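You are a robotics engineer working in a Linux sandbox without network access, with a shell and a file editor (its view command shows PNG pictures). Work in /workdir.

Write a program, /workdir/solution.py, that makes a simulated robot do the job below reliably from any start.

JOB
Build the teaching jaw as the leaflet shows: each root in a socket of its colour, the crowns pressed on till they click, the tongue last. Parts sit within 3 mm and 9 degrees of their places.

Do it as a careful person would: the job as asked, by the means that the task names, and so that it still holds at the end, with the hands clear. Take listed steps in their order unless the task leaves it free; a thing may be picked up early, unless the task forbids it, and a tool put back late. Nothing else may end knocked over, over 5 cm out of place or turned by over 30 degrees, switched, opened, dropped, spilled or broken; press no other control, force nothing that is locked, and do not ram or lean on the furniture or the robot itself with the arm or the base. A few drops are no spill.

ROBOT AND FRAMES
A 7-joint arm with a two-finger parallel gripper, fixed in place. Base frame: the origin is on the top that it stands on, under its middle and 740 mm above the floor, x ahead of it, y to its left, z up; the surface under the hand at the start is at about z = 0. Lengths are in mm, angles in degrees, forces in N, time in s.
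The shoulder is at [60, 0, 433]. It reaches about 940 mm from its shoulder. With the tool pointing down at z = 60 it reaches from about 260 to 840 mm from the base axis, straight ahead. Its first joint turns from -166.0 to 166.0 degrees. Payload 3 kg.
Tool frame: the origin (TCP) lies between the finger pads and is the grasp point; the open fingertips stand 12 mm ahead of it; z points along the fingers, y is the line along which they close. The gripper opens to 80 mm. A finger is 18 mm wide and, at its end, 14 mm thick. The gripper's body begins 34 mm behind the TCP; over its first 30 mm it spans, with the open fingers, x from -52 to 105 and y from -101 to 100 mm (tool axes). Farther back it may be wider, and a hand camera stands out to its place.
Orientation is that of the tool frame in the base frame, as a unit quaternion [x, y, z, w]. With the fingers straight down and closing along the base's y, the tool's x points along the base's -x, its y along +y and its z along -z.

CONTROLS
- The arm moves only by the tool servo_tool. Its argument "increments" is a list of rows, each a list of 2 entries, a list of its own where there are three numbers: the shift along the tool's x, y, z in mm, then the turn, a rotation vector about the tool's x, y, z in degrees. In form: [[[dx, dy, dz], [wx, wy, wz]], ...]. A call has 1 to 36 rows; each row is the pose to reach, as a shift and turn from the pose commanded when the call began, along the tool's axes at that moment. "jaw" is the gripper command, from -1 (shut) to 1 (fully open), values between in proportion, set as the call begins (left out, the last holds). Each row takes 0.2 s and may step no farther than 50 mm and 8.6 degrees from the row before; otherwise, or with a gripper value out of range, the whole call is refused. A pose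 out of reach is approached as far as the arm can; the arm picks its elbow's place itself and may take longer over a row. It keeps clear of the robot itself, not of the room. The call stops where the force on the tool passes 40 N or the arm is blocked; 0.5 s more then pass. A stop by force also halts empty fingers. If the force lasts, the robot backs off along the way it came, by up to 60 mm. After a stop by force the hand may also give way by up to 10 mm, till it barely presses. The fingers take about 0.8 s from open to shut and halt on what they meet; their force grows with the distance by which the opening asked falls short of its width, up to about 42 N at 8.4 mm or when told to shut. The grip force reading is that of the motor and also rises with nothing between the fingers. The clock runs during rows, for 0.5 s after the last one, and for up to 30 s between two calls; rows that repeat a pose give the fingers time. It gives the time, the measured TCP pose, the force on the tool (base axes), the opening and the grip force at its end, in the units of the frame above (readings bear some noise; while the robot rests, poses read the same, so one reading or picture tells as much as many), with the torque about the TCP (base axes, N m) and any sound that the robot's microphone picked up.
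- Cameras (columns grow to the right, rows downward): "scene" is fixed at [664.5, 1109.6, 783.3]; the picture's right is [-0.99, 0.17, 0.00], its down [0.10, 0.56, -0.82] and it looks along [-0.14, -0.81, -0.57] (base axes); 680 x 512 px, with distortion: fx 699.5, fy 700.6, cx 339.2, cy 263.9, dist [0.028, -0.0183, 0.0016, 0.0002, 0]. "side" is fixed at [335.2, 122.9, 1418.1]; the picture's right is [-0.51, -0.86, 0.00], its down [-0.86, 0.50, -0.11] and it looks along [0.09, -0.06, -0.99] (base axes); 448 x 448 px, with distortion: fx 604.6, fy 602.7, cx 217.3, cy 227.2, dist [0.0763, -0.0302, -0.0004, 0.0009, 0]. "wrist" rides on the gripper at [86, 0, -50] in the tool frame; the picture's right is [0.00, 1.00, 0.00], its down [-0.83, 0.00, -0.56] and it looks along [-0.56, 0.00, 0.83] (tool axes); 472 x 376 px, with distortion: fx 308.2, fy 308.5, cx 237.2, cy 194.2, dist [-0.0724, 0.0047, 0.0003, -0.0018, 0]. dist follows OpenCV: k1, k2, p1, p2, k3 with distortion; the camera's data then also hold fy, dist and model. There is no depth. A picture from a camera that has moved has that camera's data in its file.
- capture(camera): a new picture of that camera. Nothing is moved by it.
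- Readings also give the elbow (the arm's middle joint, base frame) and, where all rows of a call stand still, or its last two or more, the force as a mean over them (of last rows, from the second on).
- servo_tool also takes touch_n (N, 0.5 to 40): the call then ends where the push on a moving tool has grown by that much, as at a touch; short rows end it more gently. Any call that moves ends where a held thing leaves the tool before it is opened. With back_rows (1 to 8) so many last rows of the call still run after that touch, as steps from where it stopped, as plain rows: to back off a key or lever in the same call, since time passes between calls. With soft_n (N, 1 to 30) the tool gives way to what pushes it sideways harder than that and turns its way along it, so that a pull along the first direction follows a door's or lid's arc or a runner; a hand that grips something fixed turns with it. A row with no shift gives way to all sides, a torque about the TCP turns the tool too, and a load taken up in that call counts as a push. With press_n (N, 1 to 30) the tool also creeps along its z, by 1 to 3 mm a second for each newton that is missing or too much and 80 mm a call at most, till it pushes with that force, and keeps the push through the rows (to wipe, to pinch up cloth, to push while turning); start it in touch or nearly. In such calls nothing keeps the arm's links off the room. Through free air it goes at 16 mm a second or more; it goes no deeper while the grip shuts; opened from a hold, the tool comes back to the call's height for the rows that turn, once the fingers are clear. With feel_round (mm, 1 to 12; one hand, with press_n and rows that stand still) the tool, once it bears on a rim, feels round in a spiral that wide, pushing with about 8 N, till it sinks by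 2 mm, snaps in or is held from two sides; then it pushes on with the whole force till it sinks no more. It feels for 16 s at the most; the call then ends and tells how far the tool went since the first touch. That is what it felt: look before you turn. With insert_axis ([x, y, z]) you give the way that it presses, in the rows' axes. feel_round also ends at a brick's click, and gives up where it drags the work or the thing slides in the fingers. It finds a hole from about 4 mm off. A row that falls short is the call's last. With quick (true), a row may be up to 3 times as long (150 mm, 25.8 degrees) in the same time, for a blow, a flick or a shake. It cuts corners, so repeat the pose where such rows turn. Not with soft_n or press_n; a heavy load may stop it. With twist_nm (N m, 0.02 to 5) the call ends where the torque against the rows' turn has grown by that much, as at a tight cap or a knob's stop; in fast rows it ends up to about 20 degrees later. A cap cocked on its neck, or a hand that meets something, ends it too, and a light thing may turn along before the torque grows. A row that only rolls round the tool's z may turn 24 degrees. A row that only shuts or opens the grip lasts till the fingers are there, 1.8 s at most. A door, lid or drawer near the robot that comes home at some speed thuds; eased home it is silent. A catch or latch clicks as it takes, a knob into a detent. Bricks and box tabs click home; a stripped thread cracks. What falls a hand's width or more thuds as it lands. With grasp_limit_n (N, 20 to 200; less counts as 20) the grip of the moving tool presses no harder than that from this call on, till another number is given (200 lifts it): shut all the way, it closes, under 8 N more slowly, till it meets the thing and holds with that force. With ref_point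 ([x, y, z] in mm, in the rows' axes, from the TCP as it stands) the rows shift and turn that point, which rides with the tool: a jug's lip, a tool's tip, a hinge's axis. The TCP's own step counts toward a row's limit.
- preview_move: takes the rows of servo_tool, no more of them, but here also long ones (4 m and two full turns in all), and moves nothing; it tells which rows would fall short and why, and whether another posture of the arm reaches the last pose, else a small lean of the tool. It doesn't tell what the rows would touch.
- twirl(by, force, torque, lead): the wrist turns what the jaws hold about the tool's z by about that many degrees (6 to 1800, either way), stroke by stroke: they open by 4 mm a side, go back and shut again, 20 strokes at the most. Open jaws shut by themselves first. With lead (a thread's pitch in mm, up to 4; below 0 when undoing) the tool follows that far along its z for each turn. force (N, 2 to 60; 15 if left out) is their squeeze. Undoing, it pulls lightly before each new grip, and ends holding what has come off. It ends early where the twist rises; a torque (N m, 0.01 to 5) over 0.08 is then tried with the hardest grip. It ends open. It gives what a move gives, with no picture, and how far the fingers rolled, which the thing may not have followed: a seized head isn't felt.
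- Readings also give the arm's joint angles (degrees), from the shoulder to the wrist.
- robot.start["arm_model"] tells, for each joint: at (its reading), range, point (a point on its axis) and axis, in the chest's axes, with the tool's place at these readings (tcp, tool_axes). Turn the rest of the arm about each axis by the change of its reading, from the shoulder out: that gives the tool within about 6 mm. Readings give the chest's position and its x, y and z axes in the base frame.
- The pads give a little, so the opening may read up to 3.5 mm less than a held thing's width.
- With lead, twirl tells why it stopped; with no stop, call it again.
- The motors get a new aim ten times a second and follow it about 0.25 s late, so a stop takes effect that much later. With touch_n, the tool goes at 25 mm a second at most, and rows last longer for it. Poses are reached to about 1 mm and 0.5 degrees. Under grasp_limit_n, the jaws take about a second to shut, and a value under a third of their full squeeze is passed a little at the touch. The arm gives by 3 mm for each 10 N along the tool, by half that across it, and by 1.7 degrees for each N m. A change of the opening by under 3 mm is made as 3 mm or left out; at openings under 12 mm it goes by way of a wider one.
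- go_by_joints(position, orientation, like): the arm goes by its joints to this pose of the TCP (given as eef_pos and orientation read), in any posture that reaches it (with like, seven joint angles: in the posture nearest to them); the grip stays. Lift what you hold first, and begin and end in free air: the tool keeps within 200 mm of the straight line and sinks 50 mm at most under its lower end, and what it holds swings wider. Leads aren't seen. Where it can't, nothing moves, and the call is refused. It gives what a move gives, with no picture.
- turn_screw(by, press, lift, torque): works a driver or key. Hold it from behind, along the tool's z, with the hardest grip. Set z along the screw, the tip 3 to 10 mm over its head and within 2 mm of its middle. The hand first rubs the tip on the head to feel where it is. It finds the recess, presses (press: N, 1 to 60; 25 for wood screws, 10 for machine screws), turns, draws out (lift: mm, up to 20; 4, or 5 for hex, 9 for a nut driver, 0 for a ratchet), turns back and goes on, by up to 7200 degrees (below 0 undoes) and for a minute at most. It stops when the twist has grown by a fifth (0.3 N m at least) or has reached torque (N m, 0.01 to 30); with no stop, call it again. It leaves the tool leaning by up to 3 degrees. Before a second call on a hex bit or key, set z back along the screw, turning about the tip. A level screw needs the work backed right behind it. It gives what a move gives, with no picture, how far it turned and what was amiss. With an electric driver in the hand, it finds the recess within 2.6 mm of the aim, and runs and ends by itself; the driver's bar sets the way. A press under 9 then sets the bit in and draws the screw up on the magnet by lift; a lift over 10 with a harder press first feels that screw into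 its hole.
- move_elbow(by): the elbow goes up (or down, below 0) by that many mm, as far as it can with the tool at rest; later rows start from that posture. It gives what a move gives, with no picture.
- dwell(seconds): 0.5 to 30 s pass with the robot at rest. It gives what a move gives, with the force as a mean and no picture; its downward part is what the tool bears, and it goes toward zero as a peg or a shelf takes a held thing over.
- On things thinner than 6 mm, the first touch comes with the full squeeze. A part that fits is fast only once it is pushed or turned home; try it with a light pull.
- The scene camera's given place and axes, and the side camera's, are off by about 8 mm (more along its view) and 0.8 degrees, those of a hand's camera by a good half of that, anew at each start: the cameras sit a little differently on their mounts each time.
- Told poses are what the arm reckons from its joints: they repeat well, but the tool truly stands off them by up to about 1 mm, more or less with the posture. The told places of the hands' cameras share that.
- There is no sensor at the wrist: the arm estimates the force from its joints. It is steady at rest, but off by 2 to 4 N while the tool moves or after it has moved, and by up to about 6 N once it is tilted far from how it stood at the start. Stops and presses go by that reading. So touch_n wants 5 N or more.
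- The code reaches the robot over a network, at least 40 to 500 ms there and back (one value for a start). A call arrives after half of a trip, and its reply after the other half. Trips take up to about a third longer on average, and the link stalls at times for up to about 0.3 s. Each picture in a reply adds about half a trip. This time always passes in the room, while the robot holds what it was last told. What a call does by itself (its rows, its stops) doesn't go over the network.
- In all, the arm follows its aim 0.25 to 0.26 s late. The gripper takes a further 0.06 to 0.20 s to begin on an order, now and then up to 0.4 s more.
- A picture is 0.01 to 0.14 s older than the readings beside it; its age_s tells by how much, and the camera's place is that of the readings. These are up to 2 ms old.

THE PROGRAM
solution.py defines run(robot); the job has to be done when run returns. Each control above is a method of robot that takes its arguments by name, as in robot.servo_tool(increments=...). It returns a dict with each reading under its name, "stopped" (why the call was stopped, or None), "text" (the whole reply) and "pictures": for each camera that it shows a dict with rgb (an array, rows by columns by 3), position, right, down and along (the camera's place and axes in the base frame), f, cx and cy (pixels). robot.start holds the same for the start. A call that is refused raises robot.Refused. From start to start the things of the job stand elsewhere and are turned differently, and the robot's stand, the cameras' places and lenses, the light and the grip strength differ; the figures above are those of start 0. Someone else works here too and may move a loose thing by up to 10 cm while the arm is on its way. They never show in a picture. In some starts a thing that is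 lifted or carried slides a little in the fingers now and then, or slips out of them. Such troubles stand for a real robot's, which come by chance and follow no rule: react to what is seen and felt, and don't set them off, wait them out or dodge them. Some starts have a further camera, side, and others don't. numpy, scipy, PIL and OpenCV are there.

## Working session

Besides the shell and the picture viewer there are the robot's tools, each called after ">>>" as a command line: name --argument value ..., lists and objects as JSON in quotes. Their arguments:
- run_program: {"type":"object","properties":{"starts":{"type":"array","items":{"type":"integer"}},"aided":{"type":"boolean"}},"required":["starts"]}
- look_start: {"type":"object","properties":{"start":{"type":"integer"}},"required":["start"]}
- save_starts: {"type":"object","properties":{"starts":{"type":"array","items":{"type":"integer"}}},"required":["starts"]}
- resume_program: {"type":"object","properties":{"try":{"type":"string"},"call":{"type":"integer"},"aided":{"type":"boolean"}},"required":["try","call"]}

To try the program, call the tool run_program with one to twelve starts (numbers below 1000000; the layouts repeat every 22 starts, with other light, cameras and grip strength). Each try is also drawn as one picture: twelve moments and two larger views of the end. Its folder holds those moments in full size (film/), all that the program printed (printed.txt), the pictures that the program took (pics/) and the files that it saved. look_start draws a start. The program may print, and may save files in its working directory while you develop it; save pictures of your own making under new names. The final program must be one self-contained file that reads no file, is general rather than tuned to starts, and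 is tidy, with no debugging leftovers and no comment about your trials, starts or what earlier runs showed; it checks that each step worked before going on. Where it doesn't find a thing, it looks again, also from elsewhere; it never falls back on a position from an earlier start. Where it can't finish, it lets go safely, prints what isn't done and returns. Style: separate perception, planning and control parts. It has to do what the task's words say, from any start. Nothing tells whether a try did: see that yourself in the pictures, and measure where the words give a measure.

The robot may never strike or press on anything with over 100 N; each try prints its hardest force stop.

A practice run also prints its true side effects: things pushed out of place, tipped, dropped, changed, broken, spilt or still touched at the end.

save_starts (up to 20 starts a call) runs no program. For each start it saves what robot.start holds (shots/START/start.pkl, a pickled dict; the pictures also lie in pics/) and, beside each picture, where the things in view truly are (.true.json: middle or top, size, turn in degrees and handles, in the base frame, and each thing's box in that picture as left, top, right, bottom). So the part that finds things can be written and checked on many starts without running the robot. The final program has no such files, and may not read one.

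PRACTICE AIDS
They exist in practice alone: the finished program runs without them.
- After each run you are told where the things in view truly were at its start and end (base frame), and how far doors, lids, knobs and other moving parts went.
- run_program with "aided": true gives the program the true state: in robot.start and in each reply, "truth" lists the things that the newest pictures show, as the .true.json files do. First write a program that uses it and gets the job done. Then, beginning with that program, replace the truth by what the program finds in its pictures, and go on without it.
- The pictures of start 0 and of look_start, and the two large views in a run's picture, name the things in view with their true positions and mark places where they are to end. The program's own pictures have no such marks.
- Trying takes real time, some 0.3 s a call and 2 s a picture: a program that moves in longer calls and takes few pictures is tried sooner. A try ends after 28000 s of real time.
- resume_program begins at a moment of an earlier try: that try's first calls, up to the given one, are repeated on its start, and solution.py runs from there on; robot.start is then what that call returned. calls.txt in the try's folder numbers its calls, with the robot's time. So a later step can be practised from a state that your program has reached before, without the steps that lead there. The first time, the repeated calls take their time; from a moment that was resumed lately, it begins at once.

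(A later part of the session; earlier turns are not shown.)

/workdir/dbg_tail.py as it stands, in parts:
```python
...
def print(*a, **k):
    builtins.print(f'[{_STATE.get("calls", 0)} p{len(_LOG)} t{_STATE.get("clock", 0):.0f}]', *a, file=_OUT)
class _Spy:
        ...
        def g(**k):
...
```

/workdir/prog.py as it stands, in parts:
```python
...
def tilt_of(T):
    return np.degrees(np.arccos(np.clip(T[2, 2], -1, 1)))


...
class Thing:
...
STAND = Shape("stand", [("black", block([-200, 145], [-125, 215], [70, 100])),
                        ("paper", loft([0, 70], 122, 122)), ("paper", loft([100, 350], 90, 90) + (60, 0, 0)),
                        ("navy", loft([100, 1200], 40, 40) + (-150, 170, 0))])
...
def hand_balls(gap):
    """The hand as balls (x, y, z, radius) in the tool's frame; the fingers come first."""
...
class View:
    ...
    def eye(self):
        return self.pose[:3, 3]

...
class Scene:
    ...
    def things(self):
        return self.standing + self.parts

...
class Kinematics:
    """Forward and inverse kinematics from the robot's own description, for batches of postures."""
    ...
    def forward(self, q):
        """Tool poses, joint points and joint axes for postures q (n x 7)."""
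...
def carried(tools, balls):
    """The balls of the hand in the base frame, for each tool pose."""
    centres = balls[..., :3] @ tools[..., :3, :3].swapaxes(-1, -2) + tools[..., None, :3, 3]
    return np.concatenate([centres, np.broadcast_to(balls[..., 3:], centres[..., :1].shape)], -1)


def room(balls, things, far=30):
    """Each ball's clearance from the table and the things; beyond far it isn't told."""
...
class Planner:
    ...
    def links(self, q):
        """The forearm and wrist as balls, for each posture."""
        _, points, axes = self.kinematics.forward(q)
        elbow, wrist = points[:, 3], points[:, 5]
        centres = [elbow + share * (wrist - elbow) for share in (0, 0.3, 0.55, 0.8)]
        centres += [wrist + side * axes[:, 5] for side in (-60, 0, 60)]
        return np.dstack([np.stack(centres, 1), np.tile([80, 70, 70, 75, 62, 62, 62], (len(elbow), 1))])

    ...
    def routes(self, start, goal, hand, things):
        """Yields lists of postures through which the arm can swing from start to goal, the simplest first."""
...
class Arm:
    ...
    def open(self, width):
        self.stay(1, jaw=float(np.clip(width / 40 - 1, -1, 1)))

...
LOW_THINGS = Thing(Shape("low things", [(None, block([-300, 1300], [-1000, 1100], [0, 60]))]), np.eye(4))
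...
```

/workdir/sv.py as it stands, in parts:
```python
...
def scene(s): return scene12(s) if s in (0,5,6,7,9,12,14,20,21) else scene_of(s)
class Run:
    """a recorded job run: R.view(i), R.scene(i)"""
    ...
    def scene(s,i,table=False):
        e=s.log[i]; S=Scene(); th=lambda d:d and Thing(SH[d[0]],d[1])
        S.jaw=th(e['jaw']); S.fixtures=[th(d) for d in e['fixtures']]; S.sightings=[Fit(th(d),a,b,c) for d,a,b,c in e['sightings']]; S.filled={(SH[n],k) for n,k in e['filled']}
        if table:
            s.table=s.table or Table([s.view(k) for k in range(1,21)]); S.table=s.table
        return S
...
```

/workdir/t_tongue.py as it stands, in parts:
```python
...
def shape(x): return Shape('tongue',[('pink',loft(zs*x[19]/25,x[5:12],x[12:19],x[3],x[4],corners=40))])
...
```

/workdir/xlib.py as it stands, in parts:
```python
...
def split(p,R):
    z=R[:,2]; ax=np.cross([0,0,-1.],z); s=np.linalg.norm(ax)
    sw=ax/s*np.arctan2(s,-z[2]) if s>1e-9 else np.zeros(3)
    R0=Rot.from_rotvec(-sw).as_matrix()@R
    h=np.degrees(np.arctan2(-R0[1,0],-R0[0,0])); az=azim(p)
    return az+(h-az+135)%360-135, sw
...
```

```bash
cd /workdir && awk '$1>=586 && $1<=616' runs/014_start19/calls2.txt | cut -c1-230; awk -F'[][ ]' '$2>=575 && $2<=700' runs/014_start19/out.txt | cut -c1-200 | head -50
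```

```text
587 go_by_joints [809.5 275.1 114.8] {} -> t1149.3 [809.2, 275.3, 115.9] F[1.4, -1.5, 1.5] gap22.1 gf0.0 None None q[20.9, 80.0, -2.0, 34.6, 2.3, 65.1, 109.8]
589 go_by_joints [815.5 252.7 114.8] {} -> t1155.5 [815.4, 252.8, 114.9] F[-1.3, -1.1, 2.3] gap22.1 gf0.1 None None q[16.4, 79.5, 5.6, 35.7, -6.3, 65.0, -99.8]
591 go_by_joints [810.4 262.8 128.5] {} -> t1161.4 [810.3, 263.1, 129.0] F[0.8, -2.2, -1.3] gap22.1 gf0.0 None None q[20.9, 65.1, -1.7, 63.2, -2.8, 42.2, -158.4]
593 servo_tool [[0, 0, 0], [0, 0, 0]] {'jaw': -0.3287386070481364} -> t1162.8 [810.2, 263.0, 128.7] F[0.8, -2.2, -1.4] gap27.2 gf0.1 None None q[20.9, 65.1, -1.7, 63.1, -2.8, 42.2, -158.3]
594 servo_tool [[-0.0, 0.2, 0.2], [0.0, -0.1, -0.1]] {} -> t1163.7 [810.2, 263.0, 128.7] F[0.8, -2.2, -1.4] gap27.2 gf0.2 None None q[20.9, 65.1, -1.7, 63.1, -2.8, 42.2, -158.3]
595 servo_tool [[-15.3, 0.1, 86.7], [0.0, -0.0, -0.1]] {'touch_n': 12} -> t1168.1 [810.2, 262.8, 40.0] F[0.5, -0.7, -0.6] gap27.2 gf0.1 None None q[20.2, 79.2, -0.8, 50.4, -3.7, 41.0, -158.3]
596 servo_tool [[0, 0, 0], [0, 0, 0]] {'jaw': -1, 'grasp_limit_n': 36} -> t1169.4 [810.3, 262.8, 40.1] F[0.4, -0.7, -0.6] gap24.8 gf25.7 None None q[20.2, 79.2, -0.8, 50.4, -3.7, 41.0, -158.3]
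597 servo_tool [[0, 0, 0], [0, 0, 0]] {'jaw': -0.15500000000000003} -> t1170.5 [810.3, 262.9, 40.0] F[0.4, -0.7, -0.6] gap33.7 gf0.1 None None q[20.2, 79.2, -0.8, 50.4, -3.7, 41.0, -158.3]
598 servo_tool [[5.3, -0.0, -30.0], [0.0, 0.0, 0.0]] {} -> t1172.0 [810.7, 262.3, 70.3] F[-0.4, -2.0, 0.3] gap33.7 gf0.1 None None q[20.0, 73.7, -0.6, 56.1, -4.1, 40.8, -158.2]
599 servo_tool [[9.9, -0.2, -57.1], [-0.1, 0.0, 0.3]] {} -> t1173.7 [809.9, 262.1, 128.8] F[1.1, -1.4, 0.6] gap33.7 gf0.1 None None q[19.8, 64.9, -0.1, 63.5, -4.7, 42.1, -157.5]
600 go_by_joints [790.9 262.8 113.6] {} -> t1175.2 [791.0, 263.1, 113.7] F[0.9, -0.3, -0.4] gap33.7 gf0.0 None None q[25.5, 60.4, -6.7, 78.7, -4.2, 23.4, -153.3]
602 go_by_joints [767.6 254.7 164.1] {} -> t1176.9 [768.1, 254.2, 164.0] F[-1.2, -0.9, -0.7] gap33.7 gf0.1 None None q[25.9, 50.0, -6.7, 90.1, -5.6, 22.4, -152.8]
603 go_by_joints [762.7 235.3  98.1] {} -> t1180.9 [762.7, 235.3, 97.6] F[-0.3, -1.0, -1.0] gap33.7 gf0.1 None None q[10.9, 57.2, 8.7, 94.0, 4.4, 2.3, -20.5]
605 go_by_joints [753.2 289.8 124.8] {} -> t1183.5 [753.1, 289.7, 124.6] F[1.1, -0.6, -0.5] gap33.7 gf0.0 None None q[18.9, 55.7, 4.7, 83.1, -14.9, 29.7, 43.8]
606 go_by_joints [782.8 310.6  98.1] {} -> t1185.9 [783.0, 310.7, 98.5] F[0.3, -0.5, 0.7] gap33.7 gf0.0 None None q[29.5, 76.8, -1.9, 45.2, -30.0, 61.0, 104.6]
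608 go_by_joints [810.6 263.  128.5] {} -> t1193.6 [810.8, 262.7, 128.1] F[0.2, -0.6, -1.2] gap33.7 gf0.1 None None q[21.1, 65.3, -2.1, 62.9, -2.4, 42.3, 22.1]
610 servo_tool [[0, 0, 0], [0, 0, 0]] {'jaw': -0.3287386070481366} -> t1195.0 [810.7, 262.9, 127.9] F[0.2, -0.5, -1.2] gap26.9 gf0.1 None None q[21.2, 65.3, -2.1, 62.9, -2.5, 42.3, 22.2]
611 servo_tool [[-0.1, 0.2, -0.3], [-0.1, 0.1, -0.3]] {} -> t1195.9 [810.5, 262.9, 129.2] F[-0.5, -1.7, 0.5] gap26.9 gf0.0 None None q[21.1, 65.2, -2.0, 63.0, -2.5, 42.3, 21.7]
612 servo_tool [[15.3, 0.2, 86.9], [-0.1, 0.0, 0.0]] {'touch_n': 12} -> t1200.4 [810.2, 263.0, 40.3] F[1.4, -1.8, 0.3] gap26.9 gf0.0 None None q[20.9, 79.1, -2.0, 50.6, -2.4, 40.8, 22.0]
613 servo_tool [[0, 0, 0], [0, 0, 0]] {'jaw': -1, 'grasp_limit_n': 36} -> t1201.8 [810.3, 263.3, 40.5] F[1.0, -1.3, 0.5] gap0.0 gf20.2 None None q[20.7, 79.3, -1.8, 50.2, -2.3, 41.3, 21.7]
614 servo_tool [[0, 0, 0], [0, 0, 0]] {'jaw': -0.5} -> t1202.9 [810.3, 263.3, 40.4] F[1.0, -1.4, 0.5] gap20.1 gf0.2 None None q[20.7, 79.3, -1.8, 50.2, -2.3, 41.2, 21.7]
615 servo_tool [[-5.2, 0.0, -29.7], [0.0, 0.0, 0.0]] {} -> t1204.4 [810.5, 263.3, 70.6] F[-0.3, -1.2, 0.5] gap20.1 gf0.1 None None q[20.8, 73.9, -1.8, 55.7, -2.4, 41.1, 21.7]
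616 servo_tool [[-10.3, -0.1, -57.0], [0.1, -0.1, 0.2]] {} -> t1206.1 [810.6, 262.8, 128.8] F[-0.7, -1.2, 0.3] gap20.1 gf0.1 None None q[20.9, 65.3, -1.8, 62.8, -2.4, 42.7, 21.5]
[578 p182 t1132]    hold 0.36 [ 0.2 -0.2 -0.2] [-0.5  0.4 -0.1] | 0.39 [ 2.1 -0.4 -2.1] [-1.1  1.7 -0.6] flip 0.00
[578 p182 t1132]    jaw 0.49/0.41 n216 shift 0.6
[580 p182 t1138]    short -0.5 [-0.2 -0.1] [0.0, -0.8, 6.1] False 
[580 p182 t1138]    short -0.5 [-0.2 -0.1] [0.0, -0.8, 6.1] False 
[580 p182 t1138]    short -0.5 [-0.2 -0.1] [0.0, -0.8, 6.1] False 
[584 p183 t1142]    seating premolar stump 0 0.75 0.86 n47 proud 1.2 [ 0.  -0.1  0.2]
[590 p186 t1156]    unmoved tray 0.65 n111 [0.9 0.1]
[590 p186 t1156] molar stump [810.4 262.8  19.3] yaw 1 tilt 0 lean10 askew0 roll0 w17.9 tcp[ 0.  0. 40.] tools 10->10 cost2.6 seat0 z18
[592 p187 t1161]    hover 0.65 0.64 101 [0.4 0.3] [0.1 0. ] 0.64 0.81
[596 p187 t1169]    grip 24.8 17.9
[596 p187 t1169] SETBACK the fingers didn't close on the molar stump
[607 p190 t1186] molar stump [810.6 263.   19.3] yaw 0 tilt 0 lean10 askew0 roll0 w17.9 tcp[ 0. -0. 40.] tools 10->10 cost2.7 seat0 z18
[609 p191 t1194]    hover 0.74 0.90 125 [0.8 0.6] [0.2 0.2] 0.64 0.84
[613 p191 t1202]    grip 0.0 17.9
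[613 p191 t1202] SETBACK the fingers didn't close on the molar stump
[622 p194 t1217] SETBACK the molar stump isn't where it was
[630 p197 t1231] molar stump [846.  269.7  12.7] yaw 172 tilt 82 lean120 askew0 roll0 w25.7 tcp[ 4. -0. 28.] tools 38->30 cost9.4 TABLE [519. 475.] tilt90
[632 p198 t1267]    hover 0.66 0.66 127 [0.6 0.4] [0.3 0.2] 0.62 0.75
[636 p198 t1275]    grip 25.2 25.7
[641 p199 t1284]    hold 0.34 [ 0.4 -0.1 -0.9] [-0.3 -0.7 -0.1] | 0.38 [ 0.7 -0.3  0.2] [-0.9 -2.1 -0.3] flip 0.00
[643 p199 t1290]    short -1.4 [0.3 0.3] [2.7, -3.4, 3.6] False 
[652 p202 t1303] molar stump [503.7 475.   12.6] yaw 13 tilt 82 lean30 askew0 roll0 w17.9 tcp[ 4.  0. 44.] tools 52->30 cost4.5 seat0 z18
[655 p203 t1311]    hover 0.67 0.66 120 [0.7 0.4] [0.3 0.3] 0.58 0.70
[659 p203 t1319]    grip 17.3 17.9
[664 p204 t1327]    hold 0.35 [ 0.9  0.2 -0.9] [-0.  -0.3 -0.7] | 0.42 [ 5.1  0.3 -2.8] [ 0.2  2.7 -0.1] flip 0.00
[664 p204 t1327]    jaw 0.48/0.41 n161 shift 0.8
[666 p204 t1332]    short 0.2 [ 0.6 -0.1] [2.0, -3.5, 8.0] False 
[666 p204 t1332]    short 0.2 [ 0.6 -0.1] [2.0, -3.5, 8.0] False 
[666 p204 t1332]    short 0.2 [ 0.6 -0.1] [2.0, -3.5, 8.0] False 
[670 p205 t1337]    seating molar stump 0 0.69 0.93 n63 proud 0.8 [-0.1 -0.6 -0. ]
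[682 p211 t1353]    find jaw True [0.2 0.1] 0.44
[682 p211 t1353]    seating molar stump 0 0.64 0.59 n327 proud 0.1 [-0.5  0.2 -0.4]
[682 p211 t1353]    seating premolar stump 0 0.48 0.79 n199 proud -0.3 [0.8 0.1 0.3]
[682 p211 t1353]    seating implant 0 0.39 0.31 n213 proud 0.5 [0.6 1.2 1. ]
[682 p211 t1353]    seating wisdom tooth 0 0.60 0.72 n431 proud 0.1 [ 0.4 -0.7 -0.1]
[682 p211 t1353]    seating wisdom tooth 1 0.51 0.63 n387 proud -0.2 [0.2 1.3 0.8]
[682 p211 t1353]    seating molar 0 0.51 0.82 n474 proud 0.3 [-1.  -0.8 -1. ]
[682 p211 t1353]    seating molar 1 0.47 0.69 n426 proud -0.0 [-0.7  0.4  1. ]
[682 p211 t1353]    seating premolar 0 0.56 0.58 n358 proud -0.2 [-0.6  0.7  1.2]
[682 p211 t1353]    seating premolar 1 0.55 0.79 n330 proud -0.2 [-0.8  0.4 -0.4]
[682 p211 t1353]    seating premolar 2 0.46 0.59 n291 proud -0.3 [0.  1.6 0.3]
[682 p211 t1353]    seating canine 0 0.59 0.52 n291 proud 0.1 [-1.   0.3  0. ]
[682 p211 t1353]    seating canine 1 0.53 0.86 n252 proud 0.3 [ 0.1  0.3 -0.3]
[682 p211 t1353]    seating incisor 0 0.60 0.54 n267 proud -0.0 [0.3 0.4 0. ]
[682 p211 t1353]    seating incisor 1 0.63 0.51 n266 proud 0.1 [1.  0.6 0.1]
[682 p211 t1353]    seating incisor 2 0.63 0.80 n257 proud 0.0 [ 0.6  0.4 -1.1]
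[682 p211 t1353]    seating incisor 3 0.57 0.81 n249 proud -0.0 [ 0.5 -0.1  0.1]
[690 p214 t1375]    unmoved tray 0.61 n180 [0.4 0.1]
[690 p214 t1375] gold crown [755.  311.6   9. ] yaw -96 tilt 0 lean0 askew0 roll0 w28.5 tcp[ 0.  0. 14.] tools 0->0 cost1.7 seat0 z45
[692 p215 t1383]    hover 0.64 0.78 164 [0.3 0.7] [0.1 0.3] 0.57 0.80
```

```bash
cd /workdir && grep -h -c slipped runs/014_start*/out.txt; for s in 0 5 9 12 19 20; do echo "== $s"; grep -h SETBACK runs/014_start$s/out.txt | cut -c1-110 | head -14; done; cat > t_stand.py <<'EOF'
from sv import *
R=Run('014_start20'); K=Kinematics(R.L['start']); P=Planner(K); st=[Thing(STAND,np.eye(4))]
def show(K,P,q,gap):
    T=K.forward(np.array(q))[0]; b=carried(T,hand_balls(round(gap)))[0]; g=room(b,st,100); k=g.argmin()
    print(T[0,:3,3].round(1),'hand',g.min().round(1),hand_balls(round(gap))[k], 'links',room(P.links(np.array([q])),st,100).round())
show(K,P,[61.0, 18.4, -1.7, 158.1, 10.5, 38.6, -179.9],28.8)
show(K,P,[21.3, 39.7, -5.6, 167.9, 1.9, -32.6, -65.3],31.9)
R=Run('014_start12'); K=Kinematics(R.L['start']); P=Planner(K)
show(K,P,[-49.9, 20.7, -1.6, 161.4, 22.8, 43.3, -1.8],59.6)
print(K.low,K.high,K.points)
EOF
OMP_NUM_THREADS=1 python3 t_stand.py
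```

```text
1
3
0
0
1
0
== 0
[254 p91 t529] SETBACK the canine slipped out of the fingers
[1036 p387 t2118] SETBACK the premolar stump isn't where it was
[1578 p632 t3245] SETBACK the premolar stump isn't where it was
[1669 p677 t3444] SETBACK the premolar stump isn't where it was
== 5
[116 p42 t241] SETBACK the arm finds no way to the incisor
[205 p77 t424] SETBACK the arm finds no way to the incisor
[342 p125 t703] SETBACK the premolar slipped out of the fingers
== 9
[575 p234 t1258] SETBACK the arm finds no way to the premolar
== 12
[240 p93 t573] SETBACK the canine slipped out of the fingers
[612 p207 t1402] SETBACK the premolar stump isn't where it was
[1252 p457 t2829] SETBACK the gold crown slipped out of the fingers
[1315 p476 t2959] SETBACK the arm finds no way to the tongue
[1330 p480 t2992] SETBACK the hand met something on its way down to the tongue
[1348 p483 t3024] SETBACK the arm finds no way to the tongue
[1419 p501 t3172] SETBACK the tongue slipped out of the fingers
== 19
[596 p187 t1169] SETBACK the fingers didn't close on the molar stump
[613 p191 t1202] SETBACK the fingers didn't close on the molar stump
[622 p194 t1217] SETBACK the molar stump isn't where it was
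== 20
[164 p55 t385] SETBACK the hand met something on its way down to the canine
[204 p65 t497] SETBACK the hand met something on its way down to the canine
[295 p86 t740] SETBACK the hand met something on its way down to the premolar
[174.3 208.6 108.8] hand 3.2 [ -7.  -26.5  10.    2. ] links [[100. 100. 100.  97. 100. 100. 100.]]
[324.3  49.1  48.3] hand 32.9 [-7. 28. 10.  2.] links [[100. 100.  54.  13.  22.   6.  17.]]
[ 192.  -122.1  104.1] hand 1.8 [  7. -42.  10.   2.] links [[100. 100. 100.  77.  89. 100. 100.]]
[-164.  -99. -164.    6. -164.  -33. -209.] [164.  99. 164. 174. 164. 179. 119.] [[ 60.    0.  432.9]
 [ 60.    0.  432.9]
 [ 80.2  18.3 747.8]
 [140.4  74.3 740.6]
 [361.4 280.4 489.7]
 [361.4 280.4 489.7]
 [425.8 340.5 382.8]]
```

```bash
cd /workdir && grep -h REFUSED runs/014_start*/calls2.txt | cut -d' ' -f2- | cut -c1-330 | sort | uniq -c | sort -rn | head; grep -h "NO ROUTE" runs/014_start*/out.txt | cut -c1-200 | awk '{$1=$2=$3=""; print}' | uniq -c | head -40; grep -h preview runs/*/calls2.txt | head
```

```text
     45 go_by_joints REFUSED it found no way there; nothing moved
      1    NO ROUTE [ -49.4 15.4 0.3 152. -0.7 12.5 -168.5] [ -54. 56. 30. 89. -2. 55. -121.]
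      1    NO ROUTE [ -12.4 63. 0. 55. -3.6 77.4 -191.3] [ 59. 45. -0. 97. -0. 65. -181.]
      1    NO ROUTE [ -12.4 63. 0. 55. -3.6 77.4 -191.3] [ 39. 30. 2. 129. 42. 39. -147.]
      1    NO ROUTE [ -12.4 63. 0. 55. -3.6 77.4 -191.3] [ 54. 21. 3. 162. 0. -18. -4.]
      1    NO ROUTE [ -12.4 63. 0. 55. -3.6 77.4 -191.3] [105. 28. -32. 139. -1. 20. 107.]
      1    NO ROUTE [-155.2 7.8 -16.3 167.7 35.3 20.8 -176. ] [ 2. 75. -0. 39. -0. 67. -58.]
      1    NO ROUTE [-42.1 13.1 -0.3 156.6 1.6 10.3 105.8] [ -54. 56. 30. 89. -2. 55. -121.]
      1    NO ROUTE [ -37.8 49.2 2.1 90. -19.6 65.3 -204.2] [ 15. 60. 0. 67. 0. 53. -195.]
      1    NO ROUTE [-41.8 13. -0.6 156.5 1.6 10.5 106.2] [ -54. 56. 30. 89. -2. 55. -121.]
      1    NO ROUTE [ 33. 62.2 -32. 80.4 1.6 49.3 103.7] [ -28. 62. 15. 70. 15. 59. -118.]
      1    NO ROUTE [-155.4 7.8 -16.1 167.7 36.4 20.8 -177.3] [ 2. 75. -0. 39. -0. 67. -58.]
      1    NO ROUTE [ -73.6 11.4 -5.8 167.9 69.9 29.2 -178.9] [ -54. 56. 30. 89. -2. 55. -121.]
      1    NO ROUTE [ -12.6 62.9 0.3 55.2 -3.8 77.4 -191.3] [ 59. 45. -0. 97. -0. 65. -181.]
      1    NO ROUTE [ -12.6 62.9 0.3 55.2 -3.8 77.4 -191.3] [ 39. 30. 2. 129. 42. 39. -147.]
      1    NO ROUTE [ -12.6 62.9 0.3 55.2 -3.8 77.4 -191.3] [ 54. 21. 3. 162. 0. -18. -4.]
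      1    NO ROUTE [ -12.6 62.9 0.3 55.2 -3.8 77.4 -191.3] [105. 28. -32. 139. -1. 20. 107.]
      1    NO ROUTE [ -12.6 62.9 0.3 55.2 -3.8 77.4 -191.3] [ 88. 15. -2. 159. -3. 34. -182.]
      1    NO ROUTE [ -12.6 62.9 0.3 55.2 -3.8 77.4 -191.3] [ 58. 13. 2. 164. 27. 30. -176.]
      1    NO ROUTE [ -12.6 62.9 0.3 55.2 -3.8 77.4 -191.3] [ 59. 11. -8. 169. 54. 29. -182.]
      1    NO ROUTE [ -12.6 62.9 0.3 55.2 -3.8 77.4 -191.3] [ 107. 12. -4. 155. -11. 40. -187.]
      1    NO ROUTE [ -12.6 62.9 0.3 55.2 -3.8 77.4 -191.3] [ 29. 70. 3. 51. 11. 83. -153.]
      1    NO ROUTE [ -12.6 62.9 0.3 55.2 -3.8 77.4 -191.3] [ 7. 39. 24. 140. -4. -19. -33.]
      1    NO ROUTE [ -12.6 62.9 0.3 55.2 -3.8 77.4 -191.3] [ 91. 48. -37. 117. -3. 24. 96.]
      1    NO ROUTE [ -12.6 62.9 0.3 55.2 -3.8 77.4 -191.3] [ 43. 38. 0. 109. 0. 34. 103.]
      1    NO ROUTE [ 13.1 59.6 0.1 66.9 -0.1 53.3 -166.9] [ -26. 57. 4. 75. -14. 75. -196.]
      1    NO ROUTE [ 68.7 54.8 -12.1 83. -6.8 35.4 67.5] [-156. 17. -1. 145. -4. 45. -183.]
      1    NO ROUTE [ 68.7 54.8 -12.1 83. -6.8 35.4 67.5] [-151. 19. -16. 153. 18. 38. -185.]
      1    NO ROUTE [ -75.7 11.4 -3.6 168. 70.1 28.6 -179.2] [ -54. 56. 30. 89. -2. 55. -121.]
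      1    NO ROUTE [ -12.8 63. 0.7 55.2 -4.2 77.3 -190.9] [ 59. 45. -0. 97. -0. 65. -181.]
      1    NO ROUTE [ -12.8 63. 0.7 55.2 -4.2 77.3 -190.9] [ 39. 30. 2. 129. 42. 39. -147.]
      1    NO ROUTE [ -12.8 63. 0.7 55.2 -4.2 77.3 -190.9] [ 54. 21. 3. 162. 0. -18. -4.]
      1    NO ROUTE [ -12.8 63. 0.7 55.2 -4.2 77.3 -190.9] [105. 28. -32. 139. -1. 20. 107.]
      1    NO ROUTE [ -12.8 63. 0.7 55.2 -4.2 77.3 -190.9] [ 88. 15. -2. 159. -3. 34. -182.]
      1    NO ROUTE [ -12.8 63. 0.7 55.2 -4.2 77.3 -190.9] [ 58. 13. 2. 164. 27. 30. -176.]
      1    NO ROUTE [ -12.8 63. 0.7 55.2 -4.2 77.3 -190.9] [ 59. 11. -8. 170. 54. 29. -182.]
      1    NO ROUTE [ -12.8 63. 0.7 55.2 -4.2 77.3 -190.9] [ 107. 12. -4. 155. -11. 40. -187.]
      1    NO ROUTE [ -12.8 63. 0.7 55.2 -4.2 77.3 -190.9] [ 29. 70. 3. 52. 11. 83. -153.]
      1    NO ROUTE [ -12.8 63. 0.7 55.2 -4.2 77.3 -190.9] [ 7. 39. 24. 140. -4. -19. -33.]
      1    NO ROUTE [ -12.8 63. 0.7 55.2 -4.2 77.3 -190.9] [ 91. 48. -37. 117. -3. 24. 97.]
      1    NO ROUTE [ -12.8 63. 0.7 55.2 -4.2 77.3 -190.9] [ 43. 38. 0. 109. 0. 34. 103.]
```

```bash
cd /workdir && for s in 0 5 9 12 19 20; do echo "== $s $(grep -c 'NO ROUTE' runs/014_start$s/out.txt)"; grep -h "NO ROUTE" runs/014_start$s/out.txt | tr -s ' ' | awk '{k=$7 $8 $9; if (!(k in s)) {s[k]=1; print}}' | cut -c1-170 | head -8; done; grep -h -B1 -A1 REFUSED runs/014_start5/calls2.txt | cut -c1-190 | head -40
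```

```text
== 0 68
[714 p254 t1456] NO ROUTE [ -49.4 15.4 0.3 152. -0.7 12.5 -168.5] [ -54. 56. 30. 89. -2. 55. -121.]
[721 p257 t1469] NO ROUTE [ -12.4 63. 0. 55. -3.6 77.4 -191.3] [ 59. 45. -0. 97. -0. 65. -181.]
[833 p301 t1693] NO ROUTE [-155.2 7.8 -16.3 167.7 35.3 20.8 -176. ] [ 2. 75. -0. 39. -0. 67. -58.]
[1244 p481 t2554] NO ROUTE [-42.1 13.1 -0.3 156.6 1.6 10.3 105.8] [ -54. 56. 30. 89. -2. 55. -121.]
[1318 p512 t2700] NO ROUTE [ -37.8 49.2 2.1 90. -19.6 65.3 -204.2] [ 15. 60. 0. 67. 0. 53. -195.]
[1880 p771 t3880] NO ROUTE [-41.8 13. -0.6 156.5 1.6 10.5 106.2] [ -54. 56. 30. 89. -2. 55. -121.]
[1926 p791 t3967] NO ROUTE [ 33. 62.2 -32. 80.4 1.6 49.3 103.7] [ -28. 62. 15. 70. 15. 59. -118.]
[2001 p821 t4117] NO ROUTE [-155.4 7.8 -16.1 167.7 36.4 20.8 -177.3] [ 2. 75. -0. 39. -0. 67. -58.]
== 5 0
== 9 1
[575 p234 t1258] NO ROUTE [ 22.7 69.6 -18.8 63.4 -14.1 42.2 87. ] [ 7. 69. 1. 56. -28. 49. -71.]
== 12 3
[373 p126 t886] NO ROUTE [ 17.8 24.7 -1. 141.5 0.3 13.1 -141.6] [ -39. 41. -0. 108. 11. 57. -168.]
[830 p296 t1895] NO ROUTE [ -1.1 48.3 1.5 67.9 -1.5 63.9 -149.7] [ -30. 53. 9. 83. 9. 52. -120.]
[869 p312 t1981] NO ROUTE [ 26.6 75.1 -30.4 47.3 2.9 68.3 104.5] [ -19. 72. 8. 42. 8. 71. -109.]
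== 19 1
[101 p39 t201] NO ROUTE [ 25.8 17.5 0. 158.1 -0.3 4.9 -132.6] [ -24. 23. -1. 148. 5. 37. -179.]
== 20 9
[248 p74 t630] NO ROUTE [-43.4 29.4 6.9 134.3 -15.5 55.4 -5.9] [-61. 53. 42. 170. -32. -18. -82.]
106 go_by_joints [290.1 155.9 118.4] {} -> t226.5 [290.7, 155.8, 118.0] F[0.3, -0.3, -0.8] gap25.9 gf0.0 None None q[32.0, 13.8, 1.7, 162.4, 1.9, 22.9, 1.9]
108 go_by_joints REFUSED it found no way there; nothing moved
109 go_by_joints [311.9 148.2 163. ] {} -> t237.1 [311.4, 148.2, 162.9] F[-0.6, 0.3, -1.2] gap25.9 gf0.1 None None q[-4.6, 3.1, 33.6, 166.4, -1.4, 23.7, -55.1]
110 go_by_joints REFUSED it found no way there; nothing moved
111 go_by_joints REFUSED it found no way there; nothing moved
112 go_by_joints [332.6 161.  212.6] {} -> t238.7 [332.3, 161.1, 213.0] F[-0.4, -1.0, -1.4] gap25.9 gf0.1 None None q[-2.8, -6.8, 34.8, 162.6, 9.0, 36.0, -62.1]
113 go_by_joints REFUSED it found no way there; nothing moved
114 go_by_joints REFUSED it found no way there; nothing moved
115 go_by_joints [350.8 134.6 207.3] {} -> t240.6 [350.6, 134.4, 207.3] F[-0.2, 0.3, -0.6] gap25.9 gf0.1 None None q[-8.0, -6.6, 35.5, 164.7, 2.8, 29.7, -88.5]
116 go_by_joints REFUSED it found no way there; nothing moved
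117 servo_tool [[0, 0, 0], [0, 0, 0]] {'jaw': -0.12750000000000006} -> t241.9 [350.5, 134.6, 207.4] F[-0.3, 0.4, -0.7] gap34.9 gf0.0 None None q[-8.0, -6.6, 35.5, 164.7, 2.8, 29.7, -88.2]
--
198 go_by_joints [332.7 132.5 131.1] {} -> t420.5 [332.9, 132.5, 131.3] F[0.6, -0.8, -0.9] gap24.7 gf0.0 None None q[31.4, 11.5, -5.5, 162.5, -22.3, 19.2, 96.3]
199 go_by_joints REFUSED it found no way there; nothing moved
200 go_by_joints REFUSED it found no way there; nothing moved
201 go_by_joints [355.1 144.3 181.4] {} -> t422.1 [355.3, 144.6, 182.0] F[0.1, -1.1, -1.1] gap24.7 gf0.1 None None q[30.3, 2.4, -2.8, 160.3, -15.5, 30.3, 90.5]
202 go_by_joints REFUSED it found no way there; nothing moved
203 go_by_joints REFUSED it found no way there; nothing moved
204 go_by_joints [346.7 132.  186.9] {} -> t424.1 [346.1, 131.9, 187.0] F[1.3, -0.9, -0.4] gap24.7 gf0.0 None None q[5.5, -1.5, 19.9, 165.0, -9.5, 25.8, 76.5]
205 go_by_joints REFUSED it found no way there; nothing moved
206 servo_tool [[0, 0, 0], [0, 0, 0]] {'jaw': -0.15749999999999997} -> t425.4 [346.1, 132.0, 187.0] F[1.1, -0.3, -0.4] gap33.7 gf0.1 None None q[5.8, -1.4, 19.7, 165.0, -9.7, 25.8, 76.2]
```

```bash
cd /workdir && cat > t_route.py <<'EOF'
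from sv import *
import re
def cases(name):
    seen=set()
    for l in open(f'runs/{name}/out.txt'):
        if 'NO ROUTE' in l:
            p=int(l.split()[1][1:]); a,b=[np.array(x.split(),float) for x in re.findall(r'\[([^\[\]]*)\]',l)[1:]]
            k=tuple(np.round(a/3))
            if k in seen: continue
            seen.add(k); yield p,a,b
for name in sys.argv[1:]:
    R=Run(name); K=Kinematics(R.L['start']); P=Planner(K)
    for p,a,b in cases(name):
        i=min(p,len(R.log)-1); S=R.scene(i); things=S.things+[LOW_THINGS]; hand=hand_balls(round(R.log[i]['gap']))
        def cl(q):
            T=K.forward(q)[0]; bs=np.hstack([carried(T,hand),P.links(q[None])])[0]; g=np.array([room(bs,[t],60).min() for t in things]); return T[0,:3,3].round(),round(180-tilt_of(T[0])),g.min().round(1),things[g.argmin()].shape.name
        t=time.time(); r=list(itertools.islice(P.routes(a,b,hand,things),2))
        print(name,p,cl(a),cl(b),[len(x) for x in r],round(time.time()-t,1))
EOF
OMP_NUM_THREADS=1 python3 t_route.py 014_start0 014_start9 014_start12 014_start19 014_start20
```

```text
014_start0 254 (array([ 333., -314.,  152.]), 0, np.float64(38.7), 'leaflet') (array([ 652., -262.,  121.]), 28, np.float64(10.3), 'leaflet') [] 0.6
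014_start0 257 (array([ 767., -167.,  173.]), 16, np.float64(24.3), 'leaflet') (array([352., 487., 122.]), 27, np.float64(47.6), 'low things') [] 0.1
014_start0 301 (array([-203.,  -24.,  137.]), 16, np.float64(23.3), 'stand') (array([855.,  28., 146.]), 1, np.float64(33.2), 'leaflet') [] 1.4
014_start0 481 (array([ 347., -264.,  152.]), 0, np.float64(21.2), 'leaflet') (array([ 652., -262.,  121.]), 28, np.float64(10.4), 'leaflet') [] 1.2
014_start0 512 (array([ 524., -395.,  120.]), 28, np.float64(13.1), 'leaflet') (array([793., 197., 147.]), 0, np.float64(60.0), 'stand') [] 0.1
014_start0 771 (array([ 347., -265.,  153.]), 0, np.float64(21.1), 'leaflet') (array([ 652., -262.,  121.]), 28, np.float64(10.4), 'leaflet') [] 1.1
014_start0 791 (array([765.,  42., 120.]), 28, np.float64(30.3), 'leaflet') (array([ 765., -153.,  123.]), 28, np.float64(15.6), 'leaflet') [] 1.0
014_start0 958 (array([ 118., -218.,  120.]), 28, np.float64(23.9), 'stand') (array([ 652., -262.,  121.]), 28, np.float64(10.3), 'leaflet') [] 0.7
014_start0 973 (array([801., 173., 153.]), 0, np.float64(60.0), 'stand') (array([ 635., -280.,  119.]), 28, np.float64(18.6), 'leaflet') [] 0.7
014_start0 1020 (array([462., 624., 137.]), 16, np.float64(60.0), 'stand') (array([-268., -132.,  147.]), 27, np.float64(60.0), 'stand') [] 1.7
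014_start0 1118 (array([ 118., -218.,  119.]), 28, np.float64(22.9), 'stand') (array([ 652., -262.,  121.]), 28, np.float64(10.4), 'leaflet') [] 0.7
014_start0 1276 (array([ 118., -218.,  119.]), 28, np.float64(22.7), 'stand') (array([ 652., -262.,  121.]), 28, np.float64(10.3), 'leaflet') [] 0.9
014_start0 1296 (array([766.,  42., 120.]), 28, np.float64(30.9), 'leaflet') (array([ 760., -150.,  111.]), 28, np.float64(5.6), 'leaflet') [] 0.8
014_start0 1312 (array([ 524., -394.,  121.]), 28, np.float64(13.8), 'leaflet') (array([ 334., -392.,  119.]), 28, np.float64(44.7), 'low things') [] 0.2
014_start0 1341 (array([-235.,  -61.,  119.]), 28, np.float64(24.4), 'stand') (array([575., 546., 114.]), 28, np.float64(39.8), 'low things') [] 1.5
014_start9 234 (array([839.,  94., 103.]), 28, np.float64(21.5), 'leaflet') (array([861.,  62., 128.]), 22, np.float64(10.3), 'leaflet') [] 1.3
014_start12 126 (array([510., 134., 126.]), 1, np.float64(48.3), 'premolar') (array([ 486., -314.,  107.]), 27, np.float64(15.5), 'leaflet') [] 0.7
014_start12 296 (array([819.,  -2., 279.]), 0, np.float64(22.6), 'leaflet') (array([ 710., -236.,  131.]), 16, np.float64(16.6), 'leaflet') [] 0.9
014_start12 312 (array([826.,  90., 146.]), 28, np.float64(34.8), 'leaflet') (array([ 826., -165.,  167.]), 16, np.float64(25.9), 'leaflet') [] 1.1
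014_start19 39 (array([394., 162., 125.]), 0, np.float64(45.3), 'incisor') (array([ 353., -133.,  101.]), 28, np.float64(27.0), 'low things') [] 1.1
014_start20 74 (array([ 336., -227.,  107.]), 39, np.float64(32.2), 'low things') (array([328., 165., 131.]), 46, np.float64(6.2), 'stand') [] 0.6
```

```bash
cd /workdir && for s in 0 5 12; do for c in $(grep slipped runs/014_start$s/out.txt | sed 's/^\[\([0-9]*\).*/\1/'); do echo "== $s $c"; awk -v c=$c '$1>=c-5 && $1<=c' runs/014_start$s/calls2.txt | cut -c1-215 | sed 's/ q\[.*//'; done; done; grep -c slipped runs/013*/out.txt
```

```text
== 0 254
249 servo_tool [[0.1, 0.0, 0.3], [-0.0, 0.0, -0.3]] {} -> t518.5 [475.2, 340.9, 126.4] F[2.4, -0.9, -0.7] gap28.6 gf0.0 None None
250 servo_tool [[0.0, -0.0, 88.2], [-0.0, 0.0, -0.1]] {'touch_n': 12} -> t523.0 [475.9, 341.0, 37.8] F[0.3, -1.9, -2.0] gap28.6 gf0.1 None None
251 servo_tool [[0, 0, 0], [0, 0, 0]] {'jaw': -1, 'grasp_limit_n': 36} -> t524.6 [475.7, 340.8, 37.5] F[0.4, -2.0, -2.1] gap19.6 gf32.0 None None
252 servo_tool [[0.0, 0.0, -30.5], [0.0, 0.0, 0.0]] {} -> t526.2 [475.8, 340.6, 67.8] F[0.1, 1.0, -1.9] gap19.6 gf32.1 None None
253 servo_tool [[-0.4, 0.0, -57.9], [-0.0, 0.0, -0.1]] {} -> t527.9 [475.3, 340.7, 125.7] F[1.2, 0.3, -2.4] gap9.8 gf0.1 stopped in row 5: the held thing left the tool; the commanded pose is now the measured one thu
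254 servo_tool [[0, 0, 0], [0, 0, 0]] {} -> t529.1 [475.3, 340.8, 125.9] F[1.1, -0.1, -2.3] gap0.0 gf24.3 None None
== 5 342
337 servo_tool [[0.1, 0.4, 88.0], [-0.1, -0.0, 0.0]] {'touch_n': 12} -> t695.7 [400.6, 295.9, 39.0] F[0.3, -0.4, 1.1] gap32.6 gf0.1 None None
338 servo_tool [[0, 0, 0], [0, 0, 0]] {'jaw': -1, 'grasp_limit_n': 36} -> t697.2 [400.7, 295.6, 39.1] F[-0.5, 0.3, 0.0] gap22.9 gf35.1 None None
339 servo_tool [[0.0, -0.0, -29.9], [0.0, 0.0, 0.0]] {} -> t698.5 [400.6, 295.5, 69.3] F[0.3, -0.7, -2.1] gap22.9 gf34.9 None None
340 servo_tool [[0.1, -0.1, -57.9], [0.0, -0.0, 0.0]] {} -> t700.2 [400.2, 295.4, 127.1] F[0.2, 0.6, -1.6] gap22.9 gf35.2 None None
341 go_by_joints [399.7 296.2 177.4] {} -> t701.8 [399.4, 295.0, 178.1] F[0.7, 2.0, -1.0] gap0.0 gf0.1 the held thing left the tool; the commanded pose is now the measured one thud
342 servo_tool [[0, 0, 0], [0, 0, 0]] {} -> t702.9 [399.4, 295.2, 178.0] F[0.7, 2.0, -1.0] gap0.0 gf0.1 None None
== 12 240
235 servo_tool [[0, 0, 0], [0, 0, 0]] {'jaw': -0.27198595137446513} -> t562.1 [821.8, 208.5, 126.3] F[0.2, -0.2, -0.8] gap28.9 gf0.0 None None
236 servo_tool [[-0.3, -0.2, 0.3], [-0.1, 0.0, 0.1]] {} -> t563.2 [821.8, 208.5, 126.3] F[0.1, -0.2, -0.7] gap28.9 gf0.1 None None
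237 servo_tool [[-15.4, -0.1, 86.8], [-0.0, 0.0, 0.0]] {'touch_n': 12} -> t567.9 [821.3, 208.6, 37.5] F[1.2, 0.8, 0.6] gap28.9 gf0.2 None None
238 servo_tool [[0, 0, 0], [0, 0, 0]] {'jaw': -1, 'grasp_limit_n': 36} -> t569.6 [821.4, 208.6, 37.7] F[1.2, 0.7, 0.8] gap20.0 gf28.9 None None
239 servo_tool [[5.2, -0.0, -29.8], [0.0, 0.0, 0.0]] {} -> t571.5 [821.4, 208.1, 68.3] F[0.1, -0.3, -0.6] gap0.0 gf23.0 stopped in row 4: the held thing left the tool; the commanded pose is now the measured one None
240 servo_tool [[0, 0, 0], [0, 0, 0]] {} -> t572.9 [821.3, 208.2, 68.2] F[0.1, -0.3, -0.6] gap0.0 gf22.9 None None
== 12 1252
1247 servo_tool [[0.0, 0.0, -0.3], [-0.2, 0.1, -0.1]] {} -> t2817.8 [818.9, 279.5, 104.9] F[0.6, -0.6, 0.5] gap37.7 gf0.1 None None
1248 servo_tool [[29.6, -0.1, 82.6], [0.0, -0.1, -0.1]] {'touch_n': 12} -> t2822.5 [819.3, 280.1, 17.8] F[-0.9, -0.1, -1.5] gap37.7 gf0.0 None None
1249 servo_tool [[0, 0, 0], [0, 0, 0]] {'jaw': -1, 'grasp_limit_n': 36} -> t2824.1 [819.3, 280.0, 17.5] F[0.6, 1.0, -1.1] gap31.1 gf29.1 None None
1250 servo_tool [[-10.2, 0.0, -28.2], [0.0, 0.0, 0.0]] {} -> t2825.8 [819.2, 279.7, 48.1] F[0.4, 0.3, -0.6] gap31.1 gf28.7 None None
1251 servo_tool [[-19.7, -0.2, -54.3], [0.2, -0.2, 0.1]] {} -> t2827.6 [819.4, 279.9, 105.5] F[0.7, 0.1, -0.2] gap0.0 gf22.6 stopped in row 5: the held thing left the tool; the commanded pose is now the measured one
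1252 servo_tool [[0, 0, 0], [0, 0, 0]] {} -> t2828.9 [819.5, 279.9, 105.4] F[0.7, 0.1, -0.1] gap0.0 gf22.5 None None
== 12 1419
1414 servo_tool [[0, 0, 0], [0, 0, 0]] {'jaw': 0.4860624641049527} -> t3162.7 [502.0, 44.2, 103.4] F[1.3, 0.1, 1.0] gap60.3 gf0.0 None None
1415 servo_tool [[-0.2, -0.1, -0.2], [-0.2, -0.1, -0.0]] {} -> t3163.8 [501.7, 43.4, 103.4] F[0.2, 1.6, -1.0] gap60.3 gf0.0 None None
1416 servo_tool [[-0.7, 0.0, 58.2], [0.1, 0.1, -0.0]] {'touch_n': 12} -> t3167.3 [501.8, 43.8, 45.5] F[0.8, -0.4, -0.5] gap60.3 gf0.2 None None
1417 servo_tool [[0, 0, 0], [0, 0, 0]] {'jaw': -1, 'grasp_limit_n': 36} -> t3169.5 [501.7, 43.6, 45.5] F[0.5, -0.3, -0.4] gap48.5 gf28.5 None None
1418 servo_tool [[0.4, 0.1, -29.8], [0.0, 0.0, 0.0]] {} -> t3171.1 [501.3, 43.9, 75.6] F[-0.6, 1.3, -1.3] gap15.9 gf0.2 stopped in row 3: the held thing left the tool; the commanded pose is now the measured one None
1419 servo_tool [[0, 0, 0], [0, 0, 0]] {} -> t3172.4 [501.4, 43.7, 75.6] F[-0.7, 1.9, -0.9] gap0.0 gf19.7 None None
runs/013_start0/out.txt:0
runs/013_start9/out.txt:0
```

```bash
cd /workdir && awk -F'[][ ]' '$2>=590 && $2<=715' runs/014_start0/out.txt | cut -c1-200 | uniq | head -50; cat t_hold3.py
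```

```text
[600 p206 t1208] survey [('premolar stump', 1)] ['leaflet', 'tray', 'tray', 'glove box', 'jar'] 0.44
[600 p206 t1208]    search premolar stump [199.  56.  20.] 4 0
[611 p210 t1260]    unmoved jaw 0.42 n355 [0.5 0.1]
[611 p210 t1260]    search premolar stump [539. -54.  20.] 4 0
[622 p214 t1278]    unmoved jaw 0.39 n368 [0.6 0. ]
[622 p214 t1278]    unmoved tray 0.56 n311 [0.3 0. ]
[622 p214 t1278]    search premolar stump [ 427. -168.   20.] 4 0
[631 p218 t1292]    unmoved jaw 0.32 n232 [2.7 0.4]
[631 p218 t1292]    unmoved tray 0.60 n496 [1.3 0. ]
[631 p218 t1292]    search premolar stump [258. -74.   8.] 4 0
[639 p222 t1310]    unmoved jaw 0.26 n282 [2.2 0.3]
[639 p222 t1310]    unmoved tray 0.64 n510 [0.4 0. ]
[639 p222 t1310]    search premolar stump [553. 213.   8.] 4 0
[648 p226 t1326]    unmoved jaw 0.35 n393 [1.5 0.1]
[648 p226 t1326]    unmoved tray 0.62 n451 [0.5 0. ]
[648 p226 t1326]    search premolar stump [537. 172.  20.] 4 0
[657 p230 t1340]    unmoved tray 0.56 n402 [0.8 0. ]
[657 p230 t1340]    search premolar stump [ 200. -170.   20.] 4 0
[666 p234 t1361]    unmoved jaw 0.34 n230 [1.5 1.7]
[666 p234 t1361]    unmoved tray 0.61 n385 [0.2 0.1]
[666 p234 t1361]    search premolar stump [423. 284.  20.] 4 0
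[675 p238 t1380]    unmoved tray 0.60 n370 [0.8 0. ]
[675 p238 t1380]    search premolar stump [ 86. -58.  20.] 4 0
[683 p242 t1398]    search premolar stump [197. 282.  20.] 4 0
[692 p246 t1413]    search premolar stump [ 85. 168.  20.] 4 0
[702 p250 t1433]    unmoved jaw 0.43 n119 [1.5 0.3]
[702 p250 t1433]    unmoved tray 0.53 n403 [1. 0.]
[702 p250 t1433]    search premolar stump [651.  60.  20.] 4 0
[714 p254 t1456]    unmoved tray 0.57 n202 [0.7 0.2]
[714 p254 t1456]    search premolar stump [ 314. -282.   20.] 4 0
[714 p254 t1456]    NO ROUTE [ -49.4   15.4    0.3  152.    -0.7   12.5 -168.5] [ -54.   56.   30.   89.   -2.   55. -121.]
from sv import *
# truth of held parts against the nominal (planned) hold, per in-hand picture
for r in sys.argv[1:]:
    R=Run(r); prev=None; out=[]
    for i,e in enumerate(R.log):
        if e['held'] is None: prev=None; continue
        if prev is not None: continue
        prev=1; p=R.held(i); T=tool_of(e)
        c=[t for t in R.truth(i) if t['name']=='model '+p.shape.name and np.linalg.norm(np.array(t['centre'])-p.middle)<30]
        if not c: out.append(f'{i}:{p.shape.name[:6]} -'); continue
        t=c[0]; y=T[:3,1]; a=unit(np.cross(y,UP)); d=(np.array(t['centre'])-p.middle)@np.c_[a,y,np.cross(a,y)]
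        out.append(f'{i}:{p.shape.name[:6]} l{180-tilt_of(T):.0f} {d[0]:.1f},{d[1]:.1f},{d[2]:.1f} t{t["tilt"]:.0f} y{wrap(t["yaw"]-yaw_of(p.pose),360 if p.shape.keyed else 180):.0f}')
    print(r,' | '.join(out))
print(t)
```

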